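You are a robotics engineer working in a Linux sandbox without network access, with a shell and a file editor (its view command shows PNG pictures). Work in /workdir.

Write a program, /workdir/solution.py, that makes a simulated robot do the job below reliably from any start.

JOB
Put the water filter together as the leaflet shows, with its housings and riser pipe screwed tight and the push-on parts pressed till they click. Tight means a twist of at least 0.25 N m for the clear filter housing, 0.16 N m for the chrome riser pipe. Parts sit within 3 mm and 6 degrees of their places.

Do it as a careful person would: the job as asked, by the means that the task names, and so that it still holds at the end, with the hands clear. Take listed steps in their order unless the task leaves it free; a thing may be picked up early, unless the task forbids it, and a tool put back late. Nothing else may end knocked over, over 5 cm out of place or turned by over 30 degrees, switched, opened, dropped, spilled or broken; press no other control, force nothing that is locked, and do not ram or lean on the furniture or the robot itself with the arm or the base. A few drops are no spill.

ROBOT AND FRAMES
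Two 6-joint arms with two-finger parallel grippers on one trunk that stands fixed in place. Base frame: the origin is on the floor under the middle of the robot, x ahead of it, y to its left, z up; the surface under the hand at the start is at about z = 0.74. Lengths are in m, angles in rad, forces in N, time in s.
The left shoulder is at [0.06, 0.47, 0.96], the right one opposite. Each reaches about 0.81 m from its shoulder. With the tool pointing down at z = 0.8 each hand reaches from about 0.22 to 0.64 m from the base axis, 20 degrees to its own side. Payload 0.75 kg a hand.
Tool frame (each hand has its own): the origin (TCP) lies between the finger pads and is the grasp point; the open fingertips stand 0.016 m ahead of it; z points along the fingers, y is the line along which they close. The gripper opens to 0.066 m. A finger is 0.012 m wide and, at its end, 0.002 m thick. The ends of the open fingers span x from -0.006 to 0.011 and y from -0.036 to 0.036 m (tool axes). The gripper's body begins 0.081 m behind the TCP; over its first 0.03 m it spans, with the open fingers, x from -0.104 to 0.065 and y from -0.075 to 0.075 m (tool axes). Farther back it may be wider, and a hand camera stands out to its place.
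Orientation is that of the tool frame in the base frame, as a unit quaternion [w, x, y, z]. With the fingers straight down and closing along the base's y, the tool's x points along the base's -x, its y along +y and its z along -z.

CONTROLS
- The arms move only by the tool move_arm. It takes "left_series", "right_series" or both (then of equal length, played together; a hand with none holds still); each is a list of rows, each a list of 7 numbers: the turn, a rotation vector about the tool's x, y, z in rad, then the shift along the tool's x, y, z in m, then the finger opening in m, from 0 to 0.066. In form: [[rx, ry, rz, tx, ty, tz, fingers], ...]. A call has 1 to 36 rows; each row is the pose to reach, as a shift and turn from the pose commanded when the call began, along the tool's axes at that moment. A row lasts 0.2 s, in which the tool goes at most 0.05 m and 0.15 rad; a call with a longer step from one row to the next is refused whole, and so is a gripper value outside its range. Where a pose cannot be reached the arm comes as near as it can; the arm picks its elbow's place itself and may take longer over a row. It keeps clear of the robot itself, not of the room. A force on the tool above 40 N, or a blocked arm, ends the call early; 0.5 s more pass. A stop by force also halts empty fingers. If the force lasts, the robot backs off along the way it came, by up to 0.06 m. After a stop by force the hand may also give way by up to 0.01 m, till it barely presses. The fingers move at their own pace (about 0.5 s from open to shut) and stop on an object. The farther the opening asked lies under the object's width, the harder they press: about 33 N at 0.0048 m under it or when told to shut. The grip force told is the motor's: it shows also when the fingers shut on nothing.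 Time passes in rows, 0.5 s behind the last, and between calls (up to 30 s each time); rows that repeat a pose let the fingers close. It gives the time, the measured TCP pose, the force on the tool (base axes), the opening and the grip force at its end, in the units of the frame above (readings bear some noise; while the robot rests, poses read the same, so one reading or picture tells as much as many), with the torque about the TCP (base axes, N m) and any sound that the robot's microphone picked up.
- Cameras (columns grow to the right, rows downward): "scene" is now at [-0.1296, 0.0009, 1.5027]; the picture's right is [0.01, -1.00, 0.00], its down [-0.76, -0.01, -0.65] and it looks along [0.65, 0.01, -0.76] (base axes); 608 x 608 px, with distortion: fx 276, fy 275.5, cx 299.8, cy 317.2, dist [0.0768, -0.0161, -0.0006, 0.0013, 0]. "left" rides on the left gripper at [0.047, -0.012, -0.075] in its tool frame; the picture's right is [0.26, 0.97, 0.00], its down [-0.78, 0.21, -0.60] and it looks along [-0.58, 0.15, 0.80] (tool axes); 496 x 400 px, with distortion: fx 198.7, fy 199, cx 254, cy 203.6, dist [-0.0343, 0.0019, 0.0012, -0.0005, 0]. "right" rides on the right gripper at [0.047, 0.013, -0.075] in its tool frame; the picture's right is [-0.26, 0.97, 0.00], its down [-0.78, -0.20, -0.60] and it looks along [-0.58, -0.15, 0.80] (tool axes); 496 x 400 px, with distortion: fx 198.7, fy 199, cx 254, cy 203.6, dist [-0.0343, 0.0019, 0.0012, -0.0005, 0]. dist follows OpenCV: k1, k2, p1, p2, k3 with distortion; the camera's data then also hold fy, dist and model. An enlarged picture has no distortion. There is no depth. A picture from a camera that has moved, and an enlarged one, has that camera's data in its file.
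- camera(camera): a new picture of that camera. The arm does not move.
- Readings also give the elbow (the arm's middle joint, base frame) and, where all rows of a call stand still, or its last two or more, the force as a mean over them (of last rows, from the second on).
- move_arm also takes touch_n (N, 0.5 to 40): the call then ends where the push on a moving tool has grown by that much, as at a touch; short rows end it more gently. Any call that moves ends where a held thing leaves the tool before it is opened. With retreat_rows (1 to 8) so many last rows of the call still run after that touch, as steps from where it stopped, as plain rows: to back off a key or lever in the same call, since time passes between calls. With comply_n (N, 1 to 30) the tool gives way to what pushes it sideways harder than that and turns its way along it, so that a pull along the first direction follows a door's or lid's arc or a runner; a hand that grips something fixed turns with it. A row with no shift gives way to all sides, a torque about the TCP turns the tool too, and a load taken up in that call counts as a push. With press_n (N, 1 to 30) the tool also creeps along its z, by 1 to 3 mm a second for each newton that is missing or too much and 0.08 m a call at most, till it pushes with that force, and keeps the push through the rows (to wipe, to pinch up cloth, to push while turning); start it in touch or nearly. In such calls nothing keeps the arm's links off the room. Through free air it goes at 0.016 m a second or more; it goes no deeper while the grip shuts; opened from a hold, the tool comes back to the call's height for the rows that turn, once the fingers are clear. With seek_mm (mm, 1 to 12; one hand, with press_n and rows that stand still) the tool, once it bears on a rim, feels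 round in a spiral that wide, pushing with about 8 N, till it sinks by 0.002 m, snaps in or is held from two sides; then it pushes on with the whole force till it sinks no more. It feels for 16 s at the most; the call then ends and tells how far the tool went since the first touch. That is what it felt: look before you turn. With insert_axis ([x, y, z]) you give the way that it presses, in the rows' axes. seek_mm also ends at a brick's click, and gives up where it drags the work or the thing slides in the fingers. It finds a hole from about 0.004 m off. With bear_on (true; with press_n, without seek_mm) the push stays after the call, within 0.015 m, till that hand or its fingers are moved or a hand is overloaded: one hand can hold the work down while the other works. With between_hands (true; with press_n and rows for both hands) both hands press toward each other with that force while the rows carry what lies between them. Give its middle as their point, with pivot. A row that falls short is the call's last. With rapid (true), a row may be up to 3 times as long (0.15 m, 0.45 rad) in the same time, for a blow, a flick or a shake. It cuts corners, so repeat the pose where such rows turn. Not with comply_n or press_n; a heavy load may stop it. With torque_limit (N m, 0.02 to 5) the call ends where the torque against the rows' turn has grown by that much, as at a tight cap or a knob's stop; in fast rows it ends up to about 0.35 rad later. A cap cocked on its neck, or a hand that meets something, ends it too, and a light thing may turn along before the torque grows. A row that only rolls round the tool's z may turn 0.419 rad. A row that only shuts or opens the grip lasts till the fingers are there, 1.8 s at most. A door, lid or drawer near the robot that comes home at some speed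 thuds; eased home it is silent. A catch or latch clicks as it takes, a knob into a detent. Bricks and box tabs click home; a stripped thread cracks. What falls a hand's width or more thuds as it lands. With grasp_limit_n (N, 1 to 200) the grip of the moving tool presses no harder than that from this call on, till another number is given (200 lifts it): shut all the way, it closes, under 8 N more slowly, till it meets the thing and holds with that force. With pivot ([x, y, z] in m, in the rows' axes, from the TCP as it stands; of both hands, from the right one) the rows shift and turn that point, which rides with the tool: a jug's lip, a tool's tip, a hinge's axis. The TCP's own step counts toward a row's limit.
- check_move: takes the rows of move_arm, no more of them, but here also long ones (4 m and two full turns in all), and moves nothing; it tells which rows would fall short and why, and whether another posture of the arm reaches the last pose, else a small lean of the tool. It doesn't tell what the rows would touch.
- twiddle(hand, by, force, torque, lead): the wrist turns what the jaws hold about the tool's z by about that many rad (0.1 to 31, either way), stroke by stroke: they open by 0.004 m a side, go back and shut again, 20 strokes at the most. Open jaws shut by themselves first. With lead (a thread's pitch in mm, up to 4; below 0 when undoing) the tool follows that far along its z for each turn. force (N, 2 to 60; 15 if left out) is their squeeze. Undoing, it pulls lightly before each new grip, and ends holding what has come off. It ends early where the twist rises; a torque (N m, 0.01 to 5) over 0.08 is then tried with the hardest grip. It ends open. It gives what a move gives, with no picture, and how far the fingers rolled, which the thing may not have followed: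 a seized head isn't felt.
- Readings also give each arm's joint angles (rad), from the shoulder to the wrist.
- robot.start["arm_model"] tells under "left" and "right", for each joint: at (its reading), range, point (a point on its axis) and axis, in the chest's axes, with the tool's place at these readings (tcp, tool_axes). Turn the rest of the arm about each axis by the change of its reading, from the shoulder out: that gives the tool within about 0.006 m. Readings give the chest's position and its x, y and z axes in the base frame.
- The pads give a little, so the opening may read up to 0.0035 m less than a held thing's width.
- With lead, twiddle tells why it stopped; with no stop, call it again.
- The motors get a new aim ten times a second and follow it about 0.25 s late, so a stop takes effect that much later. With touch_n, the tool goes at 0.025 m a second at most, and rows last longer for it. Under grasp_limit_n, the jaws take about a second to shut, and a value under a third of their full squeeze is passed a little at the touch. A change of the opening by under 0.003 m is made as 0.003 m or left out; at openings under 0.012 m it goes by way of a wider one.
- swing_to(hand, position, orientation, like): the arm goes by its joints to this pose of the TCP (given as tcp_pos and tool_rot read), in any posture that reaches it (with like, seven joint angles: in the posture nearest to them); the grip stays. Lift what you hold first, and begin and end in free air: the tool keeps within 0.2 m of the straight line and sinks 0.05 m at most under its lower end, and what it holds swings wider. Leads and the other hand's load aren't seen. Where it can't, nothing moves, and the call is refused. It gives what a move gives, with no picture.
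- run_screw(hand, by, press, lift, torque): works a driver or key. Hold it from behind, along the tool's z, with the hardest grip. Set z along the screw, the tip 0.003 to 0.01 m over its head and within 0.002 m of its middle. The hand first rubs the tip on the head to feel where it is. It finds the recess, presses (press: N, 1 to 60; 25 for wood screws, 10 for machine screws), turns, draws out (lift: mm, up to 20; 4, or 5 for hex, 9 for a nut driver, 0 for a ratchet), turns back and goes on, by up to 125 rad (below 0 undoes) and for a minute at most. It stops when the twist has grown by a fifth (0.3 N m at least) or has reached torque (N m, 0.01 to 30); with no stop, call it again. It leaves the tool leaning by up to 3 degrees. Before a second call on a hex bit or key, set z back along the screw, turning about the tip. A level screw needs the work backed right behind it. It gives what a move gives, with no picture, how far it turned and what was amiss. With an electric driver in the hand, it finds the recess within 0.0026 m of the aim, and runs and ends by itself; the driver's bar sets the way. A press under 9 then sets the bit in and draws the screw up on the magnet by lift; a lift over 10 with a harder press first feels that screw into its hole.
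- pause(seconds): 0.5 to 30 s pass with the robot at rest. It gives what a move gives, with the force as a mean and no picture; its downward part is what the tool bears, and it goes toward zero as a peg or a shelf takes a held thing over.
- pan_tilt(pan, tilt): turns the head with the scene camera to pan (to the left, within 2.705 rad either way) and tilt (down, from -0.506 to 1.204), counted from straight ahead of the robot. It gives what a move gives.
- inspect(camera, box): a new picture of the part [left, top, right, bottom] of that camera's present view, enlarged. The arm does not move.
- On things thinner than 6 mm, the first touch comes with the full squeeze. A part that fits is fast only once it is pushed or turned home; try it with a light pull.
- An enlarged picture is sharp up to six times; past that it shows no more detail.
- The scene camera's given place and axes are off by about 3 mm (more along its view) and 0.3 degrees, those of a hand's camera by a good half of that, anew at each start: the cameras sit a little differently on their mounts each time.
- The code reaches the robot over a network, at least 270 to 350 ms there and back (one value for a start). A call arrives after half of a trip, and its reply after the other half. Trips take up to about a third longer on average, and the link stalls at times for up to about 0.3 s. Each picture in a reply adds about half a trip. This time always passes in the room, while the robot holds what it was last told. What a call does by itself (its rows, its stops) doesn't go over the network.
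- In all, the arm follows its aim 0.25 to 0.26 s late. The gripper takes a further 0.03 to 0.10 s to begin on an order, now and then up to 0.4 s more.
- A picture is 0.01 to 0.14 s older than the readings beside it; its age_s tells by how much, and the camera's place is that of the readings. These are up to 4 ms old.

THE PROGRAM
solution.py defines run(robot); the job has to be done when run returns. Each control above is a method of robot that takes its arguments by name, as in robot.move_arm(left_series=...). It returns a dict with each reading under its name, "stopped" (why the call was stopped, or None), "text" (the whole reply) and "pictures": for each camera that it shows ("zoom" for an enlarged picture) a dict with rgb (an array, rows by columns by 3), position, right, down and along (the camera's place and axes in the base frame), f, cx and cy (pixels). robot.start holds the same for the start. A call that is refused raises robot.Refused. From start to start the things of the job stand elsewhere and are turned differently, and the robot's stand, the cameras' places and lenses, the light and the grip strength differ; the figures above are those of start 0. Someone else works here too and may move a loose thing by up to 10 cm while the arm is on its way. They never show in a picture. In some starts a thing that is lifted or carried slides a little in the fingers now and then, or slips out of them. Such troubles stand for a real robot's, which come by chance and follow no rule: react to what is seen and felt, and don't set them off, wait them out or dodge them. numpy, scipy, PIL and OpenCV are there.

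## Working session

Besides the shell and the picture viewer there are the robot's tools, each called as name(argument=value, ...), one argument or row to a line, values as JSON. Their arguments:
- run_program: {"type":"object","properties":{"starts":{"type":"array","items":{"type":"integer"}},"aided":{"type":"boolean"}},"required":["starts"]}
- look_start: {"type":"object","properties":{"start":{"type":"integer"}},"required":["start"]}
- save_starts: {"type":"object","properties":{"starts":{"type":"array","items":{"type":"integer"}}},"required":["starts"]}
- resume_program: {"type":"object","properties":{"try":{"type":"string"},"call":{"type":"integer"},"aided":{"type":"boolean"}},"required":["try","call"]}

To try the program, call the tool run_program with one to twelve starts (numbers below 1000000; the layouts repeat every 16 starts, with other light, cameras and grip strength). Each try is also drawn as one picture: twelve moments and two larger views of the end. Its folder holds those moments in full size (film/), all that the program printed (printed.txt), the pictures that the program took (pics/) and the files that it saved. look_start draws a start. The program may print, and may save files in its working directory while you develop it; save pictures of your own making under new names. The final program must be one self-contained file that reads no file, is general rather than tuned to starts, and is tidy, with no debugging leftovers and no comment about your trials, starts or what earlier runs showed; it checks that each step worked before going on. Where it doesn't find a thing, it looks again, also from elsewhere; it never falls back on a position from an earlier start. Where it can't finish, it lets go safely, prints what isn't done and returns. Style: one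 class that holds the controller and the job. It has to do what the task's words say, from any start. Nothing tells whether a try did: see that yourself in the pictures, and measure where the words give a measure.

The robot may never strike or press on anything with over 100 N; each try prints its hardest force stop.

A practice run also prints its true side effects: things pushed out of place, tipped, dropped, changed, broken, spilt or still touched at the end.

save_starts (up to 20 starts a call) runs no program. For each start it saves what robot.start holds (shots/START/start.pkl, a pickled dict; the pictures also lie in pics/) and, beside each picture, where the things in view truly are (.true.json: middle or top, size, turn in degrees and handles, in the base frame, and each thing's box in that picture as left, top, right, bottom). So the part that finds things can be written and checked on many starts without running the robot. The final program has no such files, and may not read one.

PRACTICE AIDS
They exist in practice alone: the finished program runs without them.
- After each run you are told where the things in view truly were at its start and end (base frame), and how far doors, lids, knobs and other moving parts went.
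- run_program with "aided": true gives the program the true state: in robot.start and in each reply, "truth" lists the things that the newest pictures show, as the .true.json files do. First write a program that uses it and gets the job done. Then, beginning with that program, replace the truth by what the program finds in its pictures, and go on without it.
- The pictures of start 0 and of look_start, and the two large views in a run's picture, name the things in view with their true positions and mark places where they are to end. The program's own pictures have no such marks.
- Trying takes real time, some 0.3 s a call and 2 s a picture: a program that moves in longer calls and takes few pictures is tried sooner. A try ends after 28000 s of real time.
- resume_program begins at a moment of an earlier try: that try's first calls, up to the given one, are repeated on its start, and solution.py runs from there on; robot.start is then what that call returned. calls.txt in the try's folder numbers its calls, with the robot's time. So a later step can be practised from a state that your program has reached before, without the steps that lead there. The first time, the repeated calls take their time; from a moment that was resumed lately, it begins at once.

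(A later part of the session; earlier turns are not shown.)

```bash
cd /workdir; sed -n 1,430p prog/f_job.py
```

```text
class FilterJob:
    """Controller and job. A step that goes wrong raises RuntimeError; it is then cleared up and tried again."""

    def __init__(self, robot):
        self.robot, self.reading, self.snapped = robot, None, False
        self.lenses = {camera: as_view(picture) for camera, picture in robot.start["pictures"].items()}
        self.state, self.cov = np.zeros(len(DOUBT)), np.diag(DOUBT ** 2)
        self.arms = {hand: SimpleNamespace(q=None, command=None, bias=np.zeros(6), opening=WIDE, load=None, halted=False)
                     for hand in HANDS}
        self.note(robot.start)
        for hand, arm in self.arms.items():
            arm.mount = inv(forward(hand, arm.q)) @ self.lenses[hand].told
        self.steps = [[SimpleNamespace(**vars(step), part=None, turned=0, fast=False, done=False) for step in group] for group in LEAFLET_STEPS]
        self.parts = [SimpleNamespace(kind=step.kind, shape=SHAPES[step.kind], pose=None, seat=None, last=None)
                      for group in self.steps for step in group]
        self.props, self.assembly, self.built_in, self.front, self.drags = [], BASE, [], DECK[0], 0

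    # ------------------------------------------------------------ what is known

    def note(self, reading):
        self.reading = reading
        self.snapped |= "snap" in str(reading.get("heard"))
        for hand, arm in self.arms.items():
            q = np.delete(reading[hand + "_joint angles"], 2)
            J, miss = jacobian(hand, q)[3:], reading[hand + "_tcp_pos"] - forward(hand, q)[:3, 3]
            arm.q = q + J.T @ np.linalg.solve(J @ J.T + 0.035 * np.eye(3), miss)

    def base(self, state=None):
        x, y, turn = (self.state if state is None else state)[:3]
        return at(x, y, TABLE) @ rz(turn)

    def tool(self, hand, q=None, state=None):
        """Where the tool truly is at these joint readings."""
        error = (self.state if state is None else state)[SLOTS[hand]]
        return at(*error[12:]) @ forward(hand, (self.arms[hand].q if q is None else q) + error[:6])

    def joints(self, hand, T):
        """The joint readings at which the tool truly has the pose T."""
        error = self.state[SLOTS[hand]]
        return inverse(hand, at(*-error[12:]) @ T) - error[:6]

    def camera_pose(self, view, state):
        error = state[SLOTS[view.camera]]
        if view.camera == "scene":
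            return self.lenses["scene"].told @ nudge(error) @ inv(self.lenses["scene"].told) @ view.told
        return self.tool(view.camera, view.q, state) @ inv(forward(view.camera, view.q)) @ view.told @ nudge(error[6:12])

    def things(self, *without):
        """All that stands on the table, but for these parts (and the base, if BASE is among them)."""
        for part in self.parts:
            if part.seat is not None:
                part.pose = self.base() @ part.seat
        things = self.props + [SimpleNamespace(shape=BASE, pose=self.base())] + self.parts
        return [thing for thing in things
                if thing.pose is not None and not any(other is thing or other is thing.shape for other in without)]

    def loose(self, kind=None):
        return [part for part in self.parts if part.pose is not None and part.seat is None and kind in (None, part.kind)]

    # ------------------------------------------------------------ moving

    def resync(self, hand):
        """Makes the robot's aim known again, by sending the arm to where it is."""
        arm = self.arms[hand]
        arm.command, arm.bias = arm.q + slack(hand, arm.q)[0], np.zeros(6)
        T = forward(hand, arm.command)
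        self.note(self.robot.swing_to(hand=hand, position=T[:3, 3].tolist(), like=np.insert(arm.command, 2, 0).tolist(),
                                      orientation=np.roll(Rotation.from_matrix(T[:3, :3]).as_quat(), 1).tolist()))

    def drive(self, hand, commands, **options):
        """Plays joint commands as rows of tool poses."""
        arm, stops = self.arms[hand], np.array([self.arms[hand].command, *commands])
        if np.isnan(stops).any():
            raise RuntimeError(f"a pose is out of the {hand} arm's reach")
        counts = (strides(forward(hand, stops)) / (3 if options.get("rapid") else 1)).astype(int) + 1
        rows = np.concatenate([np.linspace(a, b, count + 1)[1:] for a, b, count in zip(stops, stops[1:], counts)])
        for batch in np.array_split(rows, (len(rows) + 35) // 36):
            series = size_of(inv(forward(hand, arm.command)) @ forward(hand, batch))
            self.note(self.robot.move_arm(**{hand + "_series": np.insert(series, 6, arm.opening, 1).tolist()}, **options))
            arm.command, stopped = batch[-1], self.reading["stopped"]
            arm.halted = bool(stopped)
            if stopped or "out of reach" in self.reading["text"]:
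                self.resync(hand)
                raise RuntimeError(stopped or f"the {hand} arm fell short")

    def follow(self, hand, path, learn=False, **options):
        """Takes the joints along a path, leading each by its sag and by its friction."""
        arm, commands = self.arms[hand], []
        sag, friction = slack(hand, arm.q)
        side = np.clip((arm.command - arm.q - sag - arm.bias) / friction, -1, 1)
        for before, q in zip([arm.q, *path], path):
            side = np.clip(side + (q - before) / 0.0006, -1, 1)
            sag, friction = slack(hand, q)
            commands.append(q + sag + arm.bias + side * friction)
        self.drive(hand, commands, **options)
        if learn:
            arm.bias = np.clip(arm.bias + 0.3 * (path[-1] - arm.q), -0.008, 0.008)

    def move(self, hand, T, step=0.015, learn=False):
        self.follow(hand, self.joints(hand, between(self.tool(hand), T, step)), learn)

    def settle(self, hand, T, tolerance, tries=4, tip=np.zeros(3)):
        """Moves in free air until the readings agree with the pose, at this point of the tool's frame."""
        for _ in range(tries):
            miss = apply(self.tool(hand), tip) - apply(T, tip)
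            if norm(miss * [1, 1, 0.5]) < tolerance and norm(size_of(inv(T) @ self.tool(hand))[:3]) < 20 * tolerance:
                break
            self.move(hand, T, learn=True)

    def pushing(self, hand, T, force):
        """The joint command with which the tool, held at the pose T, exerts this force."""
        q = self.joints(hand, T)
        J, (sag, friction) = jacobian(hand, q), slack(hand, q)
        side = np.clip(3 * np.linalg.solve(J, np.r_[0, 0, 0, unit(force)]), -1, 1)
        return q + sag + self.arms[hand].bias + side * friction + J[3:].T @ force / STIFFNESS

    def press(self, hand, T, newtons):
        command = self.pushing(hand, T, -newtons * UP)
        self.drive(hand, [*np.linspace(self.arms[hand].command, command, 5)[1:], command])

    def relax(self, hand):
        arm = self.arms[hand]
        self.drive(hand, np.linspace(arm.command, arm.q + slack(hand, arm.q)[0] + arm.bias, 3)[1:])

    def grip(self, hand, opening, squeeze=200):
        self.arms[hand].opening = min(opening, WIDE)
        self.drive(hand, [self.arms[hand].command], grasp_limit_n=squeeze)

    def grips(self, hand, width):
        return max(width - 0.005, 0.0008) < self.reading[hand + "_opening"] < width + 0.003

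    def let_go(self, hand, width):
        """Opens the fingers and draws them back along the tool."""
        self.relax(hand)
        self.grip(hand, width + PLAY)
        self.arms[hand].load = None
        self.move(hand, self.tool(hand) @ at(z=-STANDOFF))

    def route(self, hand, goal):
        """Joint angles that lead up, across and down to the goal, over the things on the table."""
        arm = self.arms[hand]
        points = np.r_[BODY, fingers_at(max(arm.opening - PLAY, 0))[::5]]
        if arm.load:
            points = np.r_[points, apply(inv(arm.load.grasp), arm.load.part.shape.hull[::4])]
        heights = widened(relief(self.things()), 0.028)
        roomy, best = np.maximum(heights + 0.025, CRUISE), (np.inf, None)

        def rising(q, level):
            T = self.tool(hand, q)
            ladder = self.joints(hand, at(z=np.arange(0.025, level - apply(T, points)[:, 2].min() + 0.02, 0.025)) @ T)
            return [q, *ladder[np.cumsum(strain(ladder)) < np.inf]]

        for level, arch in product((0, CRUISE, 0.89, 0.92, 0.95), (0, 0.12, 0.3)):
            up, down = rising(arm.q, level), rising(goal, level)
            share = np.linspace(0, 1, 40)[:, None]
            across = up[-1] + share * (down[-1] - up[-1]) - arch * np.sqrt(4 * share * (1 - share)) * np.eye(6)[1]
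            tools = self.tool(hand, across)
            swept = np.concatenate([apply(tools, points), apply(links(hand, across)[1], FOREARM)], 1)
            depth = over(depth_in(roomy, swept)) + 10 * over(depth_in(heights, swept))
            cost = 1000 * depth[1:] @ norm(np.diff(swept[..., :2], axis=0)).max(1) + 0.08 * len(up + down) + 3 * arch
            if cost < best[0]:
                gone = np.r_[0, np.cumsum(strides(tools))]
                marks = np.linspace(0, gone[-1], int(gone[-1] * 1.15) + 3)[1:]
                best = (cost, [*up[1:], *np.transpose([np.interp(marks, gone, joint) for joint in across.T]), *down[-2::-1]])
        return np.array(best[1])

    def travel(self, hand, T, give_way=True):
        goal, other = self.joints(hand, T), OTHER[hand]
        if np.isnan(goal).any():
            raise RuntimeError(f"a pose is out of the {hand} arm's reach")
        path = self.route(hand, goal)
        if give_way and norm(skeleton(hand, path)[:, :, None] - skeleton(other, self.arms[other].q)).min() < 0.13:
            self.park(other)
        self.arms[hand].bias = np.zeros(6)
        self.follow(hand, path)

    def park(self, hand):
        T = at(0.27, -0.6 * SIDE[hand], 1.1) @ aim(-0.3 * SIDE[hand], 0)
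        if norm(self.tool(hand)[:3, 3] - T[:3, 3]) > 0.04:
            self.travel(hand, T, give_way=False)

    def effort(self, hand, tools, widths, maps, clear=()):
        """The cost of each tool pose. The arm must also reach the poses in clear, which go with them."""
        q = self.joints(hand, tools)
        lean = np.arccos(np.clip(-tools[..., 2, 2], -1, 1))
        cost = np.where(lean < 1.42, strain(q) + 2 * over(lean - 0.9), np.inf)
        for others in clear:
            fine = cost < 8
            cost[fine] += 0.3 * strain(self.joints(hand, others[fine]))
        fine = cost < 8
        cost[fine] += crowding(maps, hand, q[fine], tools[fine], np.broadcast_to(widths, cost.shape)[fine])
        return np.where(fine, cost, np.inf)

    # ------------------------------------------------------------ looking

    def present_view(self, camera):
        """A camera's lens at its present pose."""
        view = SimpleNamespace(**vars(self.lenses[camera]), camera=camera)
        if camera != "scene":
            view.q = self.arms[camera].q
            view.told = forward(camera, view.q) @ self.arms[camera].mount
        view.pose = self.camera_pose(view, self.state)
        return view

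    def picture(self, camera, point, size):
        """An enlarged picture of so many metres round a point."""
        whole = self.present_view(camera)
        frame = np.array(whole.rgb.shape[1::-1])
        half = np.minimum(max(size / 2 * scale_at(whole, point), frame[0] / 12), frame / 2)
        middle = np.clip(project(whole, point), half, frame - half)
        box = np.r_[middle - half, middle + half].astype(int).tolist()
        view = as_view(self.robot.inspect(camera=camera, box=box)["pictures"]["zoom"])
        view.camera, view.play = camera, 0.0015
        if camera in HANDS:
            view.q = self.arms[camera].q = inverse(camera, view.told @ inv(self.arms[camera].mount))
        view.pose = self.camera_pose(view, self.state)
        return view

    def screen(self, views, *without):
        """Tells the views what stands in their way."""
        heights, arms, loads = relief(self.things(*without)), [], []
        for hand, arm in self.arms.items():
            frames = links(hand, arm.q + self.state[SLOTS[hand]][:6])
            arms.append(((*frames[:3], self.tool(hand)), self.reading[hand + "_opening"]))
            if arm.load and not any(arm.load.part is other for other in without):
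                loads.append(SimpleNamespace(shape=arm.load.part.shape, pose=self.tool(hand) @ inv(arm.load.grasp)))
        for view in views:
            view.hides = blocker(view.pose[:3, 3], heights, arms, loads)
        return views

    def sight(self, view):
        """Finds the base in a picture, and learns from it where the base, the camera and its arm truly are."""
        self.cov += np.diag(DRIFT ** 2)
        view.pose, view.play, view.on_base, base = self.camera_pose(view, self.state), 1e-5, None, self.base()
        self.screen([view], BASE, *self.built_in)
        centre = apply(base, self.assembly.centre)
        H = np.transpose([size_of(about(-centre, view.pose @ inv(self.camera_pose(view, state)) @ self.base(state) @ inv(base)))
                          for state in self.state + 1e-6 * np.eye(len(DOUBT))]) / 1e-6
        spread = H @ self.cov @ H.T
        found = track([view], self.assembly, base, 3 * spread + resting_prior(0.001, 0.001, 0.003, 0.003))
        if found.quality < 0.27 or found.count < 25:
            return False
        total = spread + 4 * found.cov + resting_prior(0.0002, 0.0002, 0.001, 0.001)
        total *= max(1.0, found.offset @ inv(total) @ found.offset / 25)
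        gain = self.cov @ H.T @ inv(total)
        self.state, self.cov = self.state + gain @ found.offset, self.cov - gain @ total @ gain.T
        view.on_base = inv(found.pose) @ view.pose
        return True

    def views_of_seat(self, point, size):
        """Pictures from all the cameras that face a point of the base, each placed by the base that it shows."""
        views = [self.picture(camera, point, size) for camera in ("scene", *HANDS)
                 if camera == "scene" or self.faces(camera, point, 0)]
        if not any([self.sight(view) for view in views]):
            raise RuntimeError("the base isn't where it was")
        for view in views:
            placed = view.on_base is not None
            view.pose = self.base() @ view.on_base if placed else self.camera_pose(view, self.state)
            view.play = 0.00015 if placed else 0.0015
        return views

    def faces(self, hand, point, border):
        view = self.present_view(hand)
        u, v = project(view, point) / view.rgb.shape[1::-1]
        return 0 < apply(inv(view.pose), point)[2] < 0.55 and border < u < 1 - border and border < v < 1 - 7 * border

    def look(self, hand, point, distance, turns=(-0.5, 0, 0.5), leans=(0.3, 0.6, 0.9), rolls=(0, PI)):
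        """Points a hand's camera at a point, from the easiest of these directions that has a free view."""
        arm, maps = self.arms[hand], obstacles(self.things())
        turn, lean, roll, farther = grid(turns, leans, rolls, (1, 1.2, 1.45, 1.8)).T
        spot = apply(arm.mount, distance * farther[:, None] * unit(np.array([0, -0.55, 1])))
        tools = at(*point) @ aim(bearing(point - SHOULDER[hand]) + turn, lean, roll) @ at(*-spot.T)
        cost = self.effort(hand, tools, WIDE, maps) + 3 * farther + 100 * over(0.9 - apply(tools, FINGERS)[..., 2].min(1))
        scene = unit(self.lenses["scene"].told[:3, 3] - point)
        for k in np.flatnonzero(cost < np.inf):
            eye, q = apply(tools[k], arm.mount[:3, 3]), self.joints(hand, tools[k])
            cost[k] += 3 * blocker(eye, maps[6], [], [])(point[None] + 0.045 * unit(eye - point))[0]
            cost[k] += 0.2 * abs(q - arm.q).max() + 30 * over(0.11 - norm(np.cross(skeleton(hand, q) - point, scene)).min())
        if cost.min() < np.inf:
            arm.opening = WIDE
            self.travel(hand, tools[cost.argmin()])
        return cost.min() < np.inf

    def calibrate(self, hand):
        centre, seen = apply(self.base(), 0.04 * UP), 0
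        for turn, lean, roll in ((0, 0.3, 0), (0.7, 0.7, 0), (0.5, 0.6, 1.3), (-0.5, 0.6, -1.3), (-0.7, 0.7, 0), (0, 0.8, 2.5)):
            if self.look(hand, centre, 0.2, (turn, turn / 2), (lean, lean + 0.2), (roll,)):
                seen += self.sight(self.picture(hand, centre, 0.6))
        self.park(hand)
        if seen < 3:
            raise RuntimeError(f"the {hand} hand's camera didn't find the base")

    # ------------------------------------------------------------ finding things

    def paints_of(self, view):
        """A picture's paints, without the things that are known."""
        paints = paints_in(view.rgb, white_in(view.rgb))
        for thing in self.things(GREEN_BOARD, BEIGE_BOARD):
            strike_out(view, paints, thing.shape, thing.pose)
        return paints

    def survey_table(self):
        """Finds the table's edge, the leaflet, the base and the boards. Gives the plan view that shows them."""
        for hand in HANDS:
            self.park(hand)
        plan = plan_view([self.picture("scene", np.array([x, y, TABLE]), size) for x, y, size in TILES])
        paints = paints_in(plan.rgb, white_in(plan.rgb))
        rows = np.flatnonzero(paints["wood"].mean(1) > 80).max() - 22
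        plan.rgb, plan.camera, paints = plan.rgb[:rows], "scene", {name: paint[:rows] for name, paint in paints.items()}
        self.front, self.props = on_level(plan, np.array([0, rows]), TABLE)[0], []
        for thing in (LEAFLET, GREEN_BOARD, BEIGE_BOARD):
            score, T = locate_large(plan, paints, thing, 0.6)
            if score > 0.9:
                self.props.append(SimpleNamespace(shape=thing, pose=T))
                strike_out(plan, paints, thing, T)
        if not self.state.any() or not self.sight(self.picture("scene", self.base()[:3, 3], 0.4)):
            paints = paints_in(plan.rgb, white_in(plan.rgb))
            score, T = locate_large(plan, paints, self.assembly, PI)
            if score < 1.2:
                raise RuntimeError("the base isn't found")
            self.shift_base(T, 0.01)
            self.sight(self.picture("scene", T[:3, 3], 0.4))
        return plan

    def shift_base(self, T, doubt):
        self.state[:3] = *T[:2, 3], bearing(T[:3, 0])
        self.doubt_base(doubt)

    def doubt_base(self, shift):
        self.cov[:3, :3] += np.diag([shift, shift, 5 * shift]) ** 2

    def find(self, part, view, paints):
        """Looks for a part where its paint shows in the view, and checks each such place with a second camera."""
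        best, heights = (0.0, None), relief(self.things())
        seeds = patches(view, paints, part.shape, 4) + ([] if part.last is None else [project(view, part.last)])
        for seed in seeds:
            if best[0] > SURE or not in_frame(view, seed):
                continue
            point = on_level(view, seed, TABLE + 0.03)
            camera = nearest_hand(point) if view.camera == "scene" else "scene"
            if camera != "scene" and not self.faces(camera, point, 0.08):
                self.look(camera, point, 0.33)
            second = self.screen([self.picture(camera, point, 2 * part.shape.radius + 0.1)])
            best = max(best, locate([view] + second, paints, part.kind, seed, heights), key=lambda match: match[0])
        if best[0] > PLAUSIBLE:
            part.pose = best[1]
            strike_out(view, paints, part.shape, part.pose)

    def survey(self, plan):
        """Checks the loose parts that are known, and looks for the others: from above, then from the hands."""
        for part in self.loose():
            found = track(self.screen([plan], part), part.shape, part.pose, resting_prior(0.002, 0.001, 0.01, 0.03))
            if found.quality < 0.3:
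                part.pose, part.last = None, apply(part.pose, part.shape.centre)
        plan.hides, paints = None, self.paints_of(plan)
        missing = sorted((part for part in self.parts if part.pose is None), key=lambda part: list(SHAPES).index(part.kind))
        for part in missing:
            self.find(part, plan, paints)
        for hand, (x, y) in product(HANDS, ((0.45, 0), (0.42, 0.3), (0.65, 0.2), (0.3, 0.1))):
            missing, point = [part for part in missing if part.pose is None], np.array([x, -y * SIDE[hand], TABLE])
            if missing and self.look(hand, point, 0.33, leans=(0.2, 0.5)):
                view = self.screen([self.picture(hand, point, 0.5)])[0]
                paints = self.paints_of(view)
                for part in missing:
                    self.find(part, view, paints)

    # ------------------------------------------------------------ planning

    def grasp_costs(self, kind, T, maps, rise=0.05, hands=HANDS):
        """For each hand, the cost of each grasp on a part at the pose T, from where it is also to rise."""
        poses, widths, _ = grasps(kind)
        tools = T @ poses
        return {hand: self.effort(hand, tools, widths[:, None], maps, (tools @ at(z=-STANDOFF), at(z=rise) @ tools))
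                for hand in hands}

    def seat_costs(self, step, maps):
        z = step.rest if step.strokes else max(step.seat, step.rest - 0.003) if step.shoulder else step.rest
        return self.grasp_costs(step.kind, self.base() @ at(step.x, 0, z), maps, step.stops[0] + 0.02 - z)

    def spots(self, part, maps, hands):
        """A few level and free places on the table, within easy reach of these hands."""
        places = grid(np.arange(self.front + 0.05, 0.7, 0.015), np.arange(-0.5, 0.5, 0.015), [0])
        places[:, 2] = maps[-2][cells(places)]
        level = np.isclose(maps[2], TABLE) | (abs(maps[2] - TABLE - 0.008) < 0.0015)
        room = np.minimum(*[cv2.distanceTransform(np.uint8(area), cv2.DIST_L2, 5)[cells(places)] * CELL + slack
                            for area, slack in ((level, 0.02), (maps[2] < TABLE + 0.013, 0))]) - part.shape.radius
        cost = np.where(room > 0.015, -2 * np.minimum(room, 0.07), np.inf)
        cost += np.max([abs(norm(places[:, :2] - SHOULDER[hand][:2]) - 0.4) for hand in hands], 0)
        chosen = []
        while len(chosen) < 3 and cost.min() < np.inf:
            chosen.append(places[cost.argmin()])
            cost[norm(places - chosen[-1]) < 0.07] = np.inf
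        return chosen

    def plan(self, step, part, detour):
        """The best way to take a part to its seat, or else, by way of detour, to a place from where it can get there."""
        kind, maps = part.kind, obstacles(self.things(part))
        places, plans = self.seat_costs(step, maps), []
        flips = [np.eye(4)] + [at(z=0.08) @ rx(PI)] * (HOLDS[kind] is CARTRIDGE_HOLDS)
        for T in part.pose @ np.array(flips):
            picks = self.grasp_costs(kind, T, maps)
            plans.append(SimpleNamespace(**best_pair(kind, picks, places, True), start=T, rest=None))
            hands = {min(HANDS, key=lambda hand: costs[hand].min()) for costs in (picks, places)}
            if not detour or min(picks[hand].min() for hand in HANDS) == np.inf:
                continue
            for spot, (turn, span, _) in product(self.spots(part, maps, hands), RESTS[kind]):
                for heading in np.arange(0, max(span, 0.1), PI / 6):
                    rest = at(*spot) @ rz(heading) @ laid(part.shape, turn)
                    there = self.grasp_costs(kind, rest, maps, hands=hands)
                    first = best_pair(kind, picks, there, False)
                    first["cost"] += best_pair(kind, there, places, True)["cost"] + 1 + (abs(turn[2, 2]) < 0.5)
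                    plans.append(SimpleNamespace(**first, start=T, rest=rest))
        best = min(plans, key=lambda plan: plan.cost)
        best.step, best.part = step, part
        return best

    def next_plan(self, steps):
        """The best move for any of these steps; seats far from the hand go first, so that it needn't reach over others."""
        def order(plan):
            return plan.cost - 15 * norm(apply(self.base(), np.array([plan.step.x, 0, 0])) - SHOULDER[plan.hand])

        plans = [self.plan(step, part, False) for step in steps for part in self.loose(step.kind)]
        if not plans:
            raise RuntimeError(f"the {steps[0].kind} isn't found")
        if min(plan.cost for plan in plans) > 6:
            plans = [self.plan(step, part, True) for step in steps[:1] for part in self.loose(step.kind)] + plans
        best = min(plans, key=order)
        if best.cost == np.inf:
```

```bash
cd /workdir; sed -n 430,860p prog/f_job.py
```

```text
        if best.cost == np.inf:
            raise RuntimeError(f"no grasp takes the {best.part.kind} to its seat")
        return best

    # ------------------------------------------------------------ handling

    def take(self, plan):
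        """Picks the part up. Gives False if it lies too far from where the plan expects it."""
        hand, part, arm = plan.hand, plan.part, self.arms[plan.hand]
        arm.opening = min(plan.width + PLAY, WIDE)
        self.travel(hand, plan.start @ plan.grasp @ at(z=-STANDOFF))
        centre = apply(plan.start, part.shape.centre)
        views = self.screen([self.picture(camera, centre, 2 * part.shape.radius + 0.07) for camera in (hand, "scene")], part)
        views[0].play = 0.0003
        found = track(views, part.shape, plan.start, resting_prior(0.007, 0.003, 0.05, 0.1))
        if found.quality < 0.3:
            part.pose, part.last = None, centre
            raise RuntimeError(f"the {part.kind} isn't where it was")
        part.pose, T = found.pose, found.pose @ plan.grasp
        if norm(found.offset[3:]) > 0.012 or norm(found.offset[:3]) > 0.25:
            return False
        self.settle(hand, T @ at(z=-0.03), 0.0012)
        self.move(hand, T, 0.008)
        self.grip(hand, 0)
        grasp = inv(part.pose) @ self.tool(hand)
        grasp = grasp @ at(y=(inv(grasp) @ plan.grasp)[1, 3])
        arm.load, part.pose, part.last = SimpleNamespace(part=part, grasp=grasp, width=plan.width), None, centre
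        if self.grips(hand, plan.width):
            self.move(hand, at(z=0.04) @ self.tool(hand), 0.01)
        if not self.grips(hand, plan.width):
            raise RuntimeError(f"the {part.kind} isn't in the fingers")
        return True

    def measure_load(self, hand, views, slip):
        """Finds how the part sits in the fingers, where it may have slid by about slip. Gives its pose."""
        load, tool = self.arms[hand].load, self.tool(hand)
        T = tool @ inv(load.grasp)
        load.part.last = apply(T, load.part.shape.centre)
        if not self.grips(hand, load.width):
            raise RuntimeError(f"the {load.part.kind} has left the fingers")
        spread = np.kron(np.eye(2), tool[:3, :3])
        spread[3:, :3] = np.cross(tool[:3, :3].T, load.part.last - tool[:3, 3]).T
        spread *= np.array([0.01, 0.01, 0.01, 0.001, 0.001, 0.001]) + slip * np.array([4, 25, 4, 1, 0.25, 1])
        found = track(self.screen(views, load.part), load.part.shape, T, spread @ spread.T)
        if found.quality < 0.22:
            raise RuntimeError(f"the {load.part.kind} can't be made out in the fingers")
        load.grasp = inv(found.pose) @ tool
        return found.pose

    def put_down(self, hand, rest):
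        load = self.arms[hand].load
        self.travel(hand, at(z=0.03) @ rest @ load.grasp)
        centre = apply(at(z=0.03) @ rest, load.part.shape.centre)
        self.measure_load(hand, [self.picture(camera, centre, 0.16) for camera in (hand, "scene")], 0.004)
        self.settle(hand, at(z=0.012) @ rest @ load.grasp, 0.0015)
        self.move(hand, at(z=-0.001) @ rest @ load.grasp, 0.004)
        load.part.pose = rest
        self.let_go(hand, load.width)

    def insert(self, hand, step, spin):
        """Brings the held part over its seat, lines it up by sight and lowers it."""
        load, slip = self.arms[hand].load, 0.004

        def seat(z):
            return self.base() @ at(step.x, 0, z) @ rz(spin)

        def hover(z, tolerance, tries):
            self.settle(hand, seat(z) @ load.grasp, tolerance, tries, inv(load.grasp)[:3, 3])

        self.look(OTHER[hand], seat(step.stops[-1])[:3, 3], 0.36, leans=(0.7, 1.0))
        self.travel(hand, seat(step.stops[0] + 0.018) @ load.grasp)
        heights = [step.stops[0] + 0.018] + [stop + 0.007 for stop in step.stops]
        for _ in range(5):
            for z in heights + heights[-1:] * 2:
                hover(z, 0.002, 2)
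                views, before = self.views_of_seat(seat(z)[:3, 3], 0.2), load.grasp
                self.measure_load(hand, views, slip)
                change, slip = size_of(before @ inv(load.grasp)), 0.001
                if z == heights[-1] and norm(change[3:]) < 0.001 and norm(change[:2]) < 0.03:
                    break
                hover(z, 0.002, 2)
            hover(step.stops[-1] + 0.003, 0.0009, 5)
            if self.lower(hand, step, seat(0)):
                load.part.seat = at(step.x, 0, step.rest) @ rz(spin)
                return
            self.move(hand, at(z=0.008) @ self.tool(hand), 0.004)
            heights, slip = heights[-1:], 0.002
        raise RuntimeError(f"the {step.kind} doesn't go on its seat")

    def lower(self, hand, step, seat):
        """Lowers the held part the last bit, and presses it if it is a push fit. Gives whether it went in."""
        grasp = self.arms[hand].load.grasp
        self.snapped = False
        self.move(hand, at(z=step.rest) @ seat @ grasp, 0.003)
        if step.kind == "ring":
            return True
        for newtons in (4, 9, 14, 19, 22) if step.shoulder else (3, 7):
            self.press(hand, at(z=step.seat if step.shoulder else step.rest) @ seat @ grasp, newtons)
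            height = (self.tool(hand) @ inv(grasp))[2, 3] - TABLE - step.rest
            if self.snapped or (height < 0.0025 and not step.shoulder) or (height > 0.003 and newtons > 5):
                break
        self.relax(hand)
        self.doubt_base(0.0007)
        step.fast = self.snapped and bool(step.shoulder)
        return step.fast or height <= 0.003

    def push_home(self, step):
        """Presses a push-on part with the fingertips on its shoulder."""
        (z, width), part = step.shoulder, step.part
        maps, options = obstacles(self.things(part)), []
        for hand, lean, roll in product(HANDS, LEANS[:6], (0, PI)):
            grasp = rz(AZIMUTHS) @ hold(z + 0.003 * np.sin(lean), lean, roll, 0.016) @ at(-0.002 * np.cos(roll) * (lean > 0))
            tools = part.pose @ grasp
            cost = self.effort(hand, tools, width, maps, (tools @ at(z=-STANDOFF),)) + 2 * lean
            options.append((cost.min(), hand, tools[cost.argmin()]))
        cost, hand, T = min(options, key=lambda option: option[0])
        if cost == np.inf:
            raise RuntimeError(f"no hand reaches the {part.kind} to press it")
        self.arms[hand].opening, self.snapped = width + PLAY if width else 0, False
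        self.travel(hand, T @ at(z=-STANDOFF))
        self.views_of_seat(part.pose[:3, 3], 0.2)
        self.settle(hand, at(z=0.004) @ T @ at(z=-0.02 * bool(width)), 0.001)
        self.settle(hand, at(z=0.004) @ T, 0.001, 2)
        self.grip(hand, 0)
        self.move(hand, T, 0.002)
        for newtons in (10, 18, 24, 29, 33):
            if not self.snapped:
                self.press(hand, at(z=-0.002) @ T, newtons)
        self.relax(hand)
        self.doubt_base(0.002)
        step.fast = self.snapped
        self.grip(hand, width + PLAY if width else 0)
        self.move(hand, at(z=0.004) @ self.tool(hand), 0.004)
        self.move(hand, self.tool(hand) @ at(z=-STANDOFF))

    def plan_strokes(self, part, how):
        """The hand, the grasp and the range of headings that turn a part best."""
        maps, options = obstacles(self.things(part)), []
        foot = at(*part.pose[:3, 3])
        for hand, lean, roll in product(HANDS, LEANS[:7], (0, PI)):
            grasp = hold(how.z, lean, roll, how.reach)
            if in_gripper(apply(inv(grasp), part.shape.hull), how.width + 0.003, 0.001 * (how.width > 0.02)).any():
                continue
            headings = bearing(foot[:3, 3] - SHOULDER[hand]) + np.arange(-27, 28) * 0.1
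            tools = foot @ rz(headings) @ grasp
            costs = self.effort(hand, tools, how.width, maps, (tools @ at(z=-STANDOFF),))
            costs[1:][abs(np.diff(self.joints(hand, tools), axis=0)).max(1) > 0.3] = np.inf
            cost, first, last = best_stretch(costs, (3, 5, 7, 10, 14, 18, 24, 32, 44))
            options.append((cost + lean, hand, grasp, headings[first], headings[last]))
        cost, *best = min(options, key=lambda option: option[0])
        if cost == np.inf:
            raise RuntimeError(f"no hand has room to turn the {part.kind}")
        return best

    def twist(self, hand):
        """The clockwise torque about the vertical that the hand exerts, from the part of it along the tool."""
        along = self.tool(hand)[:3, 2]
        return (along @ self.reading[hand + "_moment"] + 0.03) / along[2]

    def turn(self, step, how, angle):
        """Turns a fitted part clockwise, stroke by stroke, by angle or till it is tight. Gives whether it is."""
        part, sense, left, firm = step.part, np.sign(angle), abs(angle), 0
        hand, grasp, first, last = self.plan_strokes(part, how)
        start, opening = last if sense > 0 else first, how.width + PLAY + 0.004

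        def tools(turned):
            return at(*apply(self.base(), part.seat[:3, 3])) @ rz(start - sense * turned) @ grasp

        self.arms[hand].opening = min(opening, WIDE)
        self.travel(hand, tools(0) @ at(z=-STANDOFF))
        self.views_of_seat(part.pose[:3, 3], 0.2)
        self.doubt_base(0.003)
        self.settle(hand, tools(0) @ at(z=-0.035), 0.002)
        self.move(hand, tools(0), 0.01)
        while True:
            self.settle(hand, tools(0), 0.0015, 2)
            self.grip(hand, 0, how.squeeze)
            if not self.grips(hand, how.width):
                raise RuntimeError(f"the {part.kind} isn't between the fingers")
            span = min(max(left, 0.2 * firm), last - first)
            arc = np.linspace(0, span, int(span / 0.1) + 2)
            for piece in np.array_split(arc[1:], len(arc) // 2 if how.tight else 1):
                self.follow(hand, self.joints(hand, at(z=-step.pitch * sense * piece / 2 / PI) @ tools(piece)))
                firm = firm + 1 if how.tight and self.twist(hand) > how.tight else 0
                if firm:
                    break
            left, step.turned = left - piece[-1], step.turned + piece[-1]
            part.seat = part.seat @ rz(-sense * piece[-1])
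            part.seat[2, 3] = max(part.seat[2, 3] - step.pitch * piece[-1] / 2 / PI, step.seat)
            if firm == 3 or (left < 0.02 and not firm):
                self.let_go(hand, how.width)
                return firm == 3
            self.relax(hand)
            self.grip(hand, opening)
            self.follow(hand, self.joints(hand, tools(arc[arc < piece[-1]][::-1])), learn=True)

    def seat_of(self, step, z):
        """Where a part is on the base, if it is on its seat with its foot near the height z. Else None."""
        part = step.part
        part.seat[2, 3] = z
        for hand in (None, nearest_hand(apply(self.base(), part.seat[:3, 3]))):
            point = apply(self.base() @ part.seat, part.shape.centre / 2)
            if hand:
                self.look(hand, point, 0.2, leans=(0.6, 0.9))
            views = self.screen(self.views_of_seat(point, 0.2), part)
            found = track(views, part.shape, self.base() @ part.seat, resting_prior(0.0015, 0.003, 0.03, 0.15))
            seat = inv(self.base()) @ found.pose
            if found.quality > 0.25 and norm(seat[:2, 3] - [step.x, 0]) < 0.0028 and seat[2, 2] > np.cos(0.09):
                return seat
        return None

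    def check(self, step, z):
        seat = self.seat_of(step, z)
        if seat is None:
            raise RuntimeError(f"the {step.kind} isn't on its seat")
        return seat

    def screw(self, step):
        coarse, fine = step.strokes
        if not step.turned:
            self.check(step, step.rest)
        if coarse.angle - step.turned > 0.3:
            self.turn(step, coarse, coarse.angle - step.turned)
        step.fast = self.turn(step, fine, fine.angle)
        if not step.fast:
            raise RuntimeError(f"the {step.kind} doesn't get tight")

    def secure(self, step):
        """Screws, presses or swivels a part that has been put on, and checks that it is home."""
        part = step.part
        if step.strokes and not step.fast:
            self.screw(step)
        if step.shoulder and not step.fast:
            self.check(step, step.rest)
            self.push_home(step)
        for _ in range(4):
            seat = self.check(step, step.seat)
            askew = bearing(seat[:3, 0]) if part.kind == "spout" else 0
            if abs(askew) < 0.045:
                break
            part.seat = at(step.x, 0, step.seat) @ rz(askew)
            self.turn(step, SWIVEL, askew + 2 * PI * (askew < -PI / 2))
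        if abs(seat[2, 3] - step.seat) > (0.004 if step.fast else 0.002) or abs(askew) > 0.09:
            raise RuntimeError(f"the {part.kind} isn't home")
        if step.strokes:
            self.built_in.append(part)
            self.assembly = shape(*self.assembly.pieces, *[moved(piece, part.seat) for piece in part.shape.pieces])
        step.done = True

    # ------------------------------------------------------------ bringing the base within reach

    def reach_cost(self, bases):
        """How hard it is to get the parts to their seats with the base at each of these poses."""
        cost = np.zeros(len(bases))
        for step in sum(self.steps, []):
            where = apply(bases, np.array([[step.x, 0, 0]]))[:, 0, :2]
            far = {hand: (over(norm(where - SHOULDER[hand][:2]) - step.reach) / 0.015) ** 2 for hand in HANDS}
            hands = [nearest_hand(part.pose[:3, 3]) for part in self.loose(step.kind)] or HANDS
            cost += np.mean([np.minimum(far[hand], far[OTHER[hand]] + 0.6) for hand in hands], 0)
        return cost

    def plan_drag(self):
        """The first of up to three pivots about the base's ends that are worth making: (the end to pull, angle)."""
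        taken = widened(relief(self.things(BASE)), 0.008) > TABLE + 0.002
        taken[:cells(np.array([self.front + 0.005, 0]))[0]] = True
        rim = BASE.hull[(abs(BASE.hull[:, :2]) > [0.153, 0.041]).any(1)][::2]
        states = [(self.reach_cost(self.base()[None])[0], 0, self.base(), None)]
        best = states[0]
        for _ in range(3):
            following = []
            for (_, paid, T, first), end, sense in product(states, (-1, 1), (-1, 1)):
                angles = sense * 0.06 * np.arange(11)
                poses = T @ about(np.array([-end * PIVOT_X, 0, 0]), rz(angles))
                boss = apply(poses, np.array([[end * BOSS_X[2], 0, 0]]))[:, 0, :2]
                within_reach = np.max([np.cumprod(norm(boss - SHOULDER[hand][:2]) < 0.725) for hand in HANDS], 0)
                overlap = taken[cells(apply(poses, rim))].sum(1)
                possible = np.flatnonzero(within_reach * np.cumprod(overlap <= overlap[0]))[2:]
                following += [(paid + 2.5 + 3 * abs(angle) + left, paid + 2.5 + 3 * abs(angle), U, first or (end, angle))
                              for angle, U, left in zip(angles[possible], poses[possible], self.reach_cost(poses[possible]))]
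            states = sorted(following, key=lambda state: state[0])[:40]
            best = min([best] + states, key=lambda state: state[0])
        return best[3]

    def plan_boss_grip(self, end, angle):
        """The hand and the grasp, in the base's frame, for pulling one end round by its boss."""
        maps, options = obstacles(self.things(BASE)), []
        turned = self.base() @ about(np.array([-end * PIVOT_X, 0, 0]), rz(angle))
        for hand, lean, roll in product(HANDS, LEANS[2:6], (0, PI)):
            grasp = at(end * BOSS_X[2]) @ rz(AZIMUTHS) @ hold(0.0395, lean, roll, 0.0104)
            tools = self.base() @ grasp
            cost = (self.effort(hand, tools, BOSS_WIDTH, maps, (tools @ at(z=-STANDOFF),))
                    + self.effort(hand, turned @ grasp, BOSS_WIDTH, maps) + 3 * abs(np.sin(AZIMUTHS)))
            options.append((cost.min(), hand, grasp[cost.argmin()]))
        cost, *best = min(options, key=lambda option: option[0])
        if cost == np.inf:
            raise RuntimeError("no hand reaches the base to turn it")
        return best

    def drag(self, end, angle):
        """Pivots the base about one end, pulling no harder than it takes."""
        hand, grasp = self.plan_boss_grip(end, angle)
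        pivot, boss, before = np.array([-end * PIVOT_X, 0, 0]), np.array([end * BOSS_X[2], 0, 0]), self.base()
        self.arms[hand].opening = BOSS_WIDTH + PLAY + 0.004
        self.travel(hand, before @ grasp @ at(z=-STANDOFF))
        self.views_of_seat(apply(before, boss), 0.25)
        before, turned, newtons = self.base(), 0.0, 7.0
        self.settle(hand, before @ grasp @ at(z=-0.025), 0.001)
        self.move(hand, before @ grasp, 0.008)
        self.grip(hand, 0)
        try:
            while abs(turned) < abs(angle) - 0.015 and newtons < 20 and self.grips(hand, BOSS_WIDTH):
                T = before @ about(pivot, rz(turned + 0.03 * np.sign(angle)))
                command = self.pushing(hand, T @ grasp, newtons * end * np.sign(angle) * T[:3, 1] + 3 * UP)
                self.drive(hand, np.linspace(self.arms[hand].command, command, 4)[1:])
                now = bearing(end * (apply(inv(before) @ self.tool(hand) @ inv(grasp), boss) - pivot))
                newtons, turned = newtons + np.clip(1.5 - 50 * abs(now - turned), -1.5, 1.5), now
        finally:
            self.shift_base(before @ about(pivot, rz(turned)), 0.006)
            self.let_go(hand, BOSS_WIDTH + 0.004)
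        self.views_of_seat(self.base()[:3, 3], 0.4)

    # ------------------------------------------------------------ the job

    def advance(self, steps):
        """Makes one move toward these steps."""
        drag = self.plan_drag() if self.drags < 6 and all(part.seat is None for part in self.parts) else None
        if drag:
            self.drags += 1
            return self.drag(*drag)
        for step in steps:
            if step.part:
                return self.secure(step)
        plan = self.next_plan(steps)
        if not self.take(plan):
            return
        if plan.rest is not None:
            return self.put_down(plan.hand, plan.rest @ rz(plan.spin))
        self.insert(plan.hand, plan.step, plan.spin)
        plan.step.part = plan.part
        self.let_go(plan.hand, plan.width)
        self.secure(plan.step)

    def free_hands(self):
        """Puts down what is held and draws the fingers off what they grip."""
        for hand, arm in self.arms.items():
            if arm.load and self.grips(hand, arm.load.width) and not arm.halted:
                self.set_aside(hand)
            elif arm.load or arm.opening == 0:
                self.let_go(hand, max(self.reading[hand + "_opening"], arm.load.width if arm.load else 0))

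    def review(self, step):
        """Counts a part that was put on as loose again, if it hasn't stayed on its seat or its thread hasn't taken."""
        part = step.part
        if step.fast or (step.strokes and 0 < step.turned < step.strokes[0].angle):
            return
        seat = self.seat_of(step, part.seat[2, 3])
        if step.turned:
            stays = seat is None or seat[2, 3] < step.rest - 0.002
        else:
            stays = seat is not None and seat[2, 3] < (step.rest if step.strokes or step.shoulder else step.seat) + 0.002
        if stays:
            return
        part.pose, part.last = None if seat is None else self.base() @ seat, apply(self.base() @ part.seat, part.shape.centre)
        part.seat, step.part, step.turned = None, None, 0

    def recover(self):
        """After a mishap: gets the hands clear and finds out where things are."""
        self.free_hands()
        self.doubt_base(0.003)
        plan = self.survey_table()
        for step in sum(self.steps, []):
            if step.part and not step.done:
                self.review(step)
        self.survey(plan)

    def set_aside(self, hand):
        """Puts the held part down on a free place."""
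        load, maps, options = self.arms[hand].load, obstacles(self.things()), []
        for spot, (turn, span, likely) in product(self.spots(load.part, maps, [hand]), RESTS[load.part.kind]):
            spins = rz(AZIMUTHS if load.part.kind != "spout" else np.zeros(1))
            rests = (at(*spot) @ rz(AZIMUTHS[:, None]) @ laid(load.part.shape, turn) @ spins).reshape(-1, 4, 4)
            tools = rests @ load.grasp
            cost = self.effort(hand, tools, load.width, maps, (tools @ at(z=-STANDOFF),)) + (span > 0) + 20 * (1 - likely)
            options.append((cost.min(), rests[cost.argmin()]))
        self.put_down(hand, min(options, key=lambda option: option[0])[1])

    def prepare(self):
        for hand in HANDS:
            self.resync(hand)
        self.survey_table()
        for hand in HANDS:
            self.calibrate(hand)
        self.survey(self.survey_table())

    def run(self):
        mishaps, ready, lost = 0, False, False
        while mishaps < 14:
            steps = next(([step for step in group if not step.done] for group in self.steps
                          if not all(step.done for step in group)), None)
            if steps is None:
                break
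            try:
                if not ready:
                    self.prepare()
                    ready = True
                elif lost:
                    self.recover()
                lost = False
                self.advance(steps)
            except (RuntimeError, self.robot.Refused) as mishap:
                print(f"Trying again: {mishap}.")
                mishaps, lost = mishaps + 1, True
        self.finish()

    def finish(self):
        try:
            self.free_hands()
            for hand in HANDS:
                self.park(hand)
        except (RuntimeError, self.robot.Refused) as mishap:
            print(f"Could not get the hands clear: {mishap}.")
        undone = [step.kind for step in sum(self.steps, []) if not step.done]
        print("Not fitted: " + ", ".join(undone) + "." if undone else "The water filter is assembled.")


def run(robot):
    FilterJob(robot).run()
```

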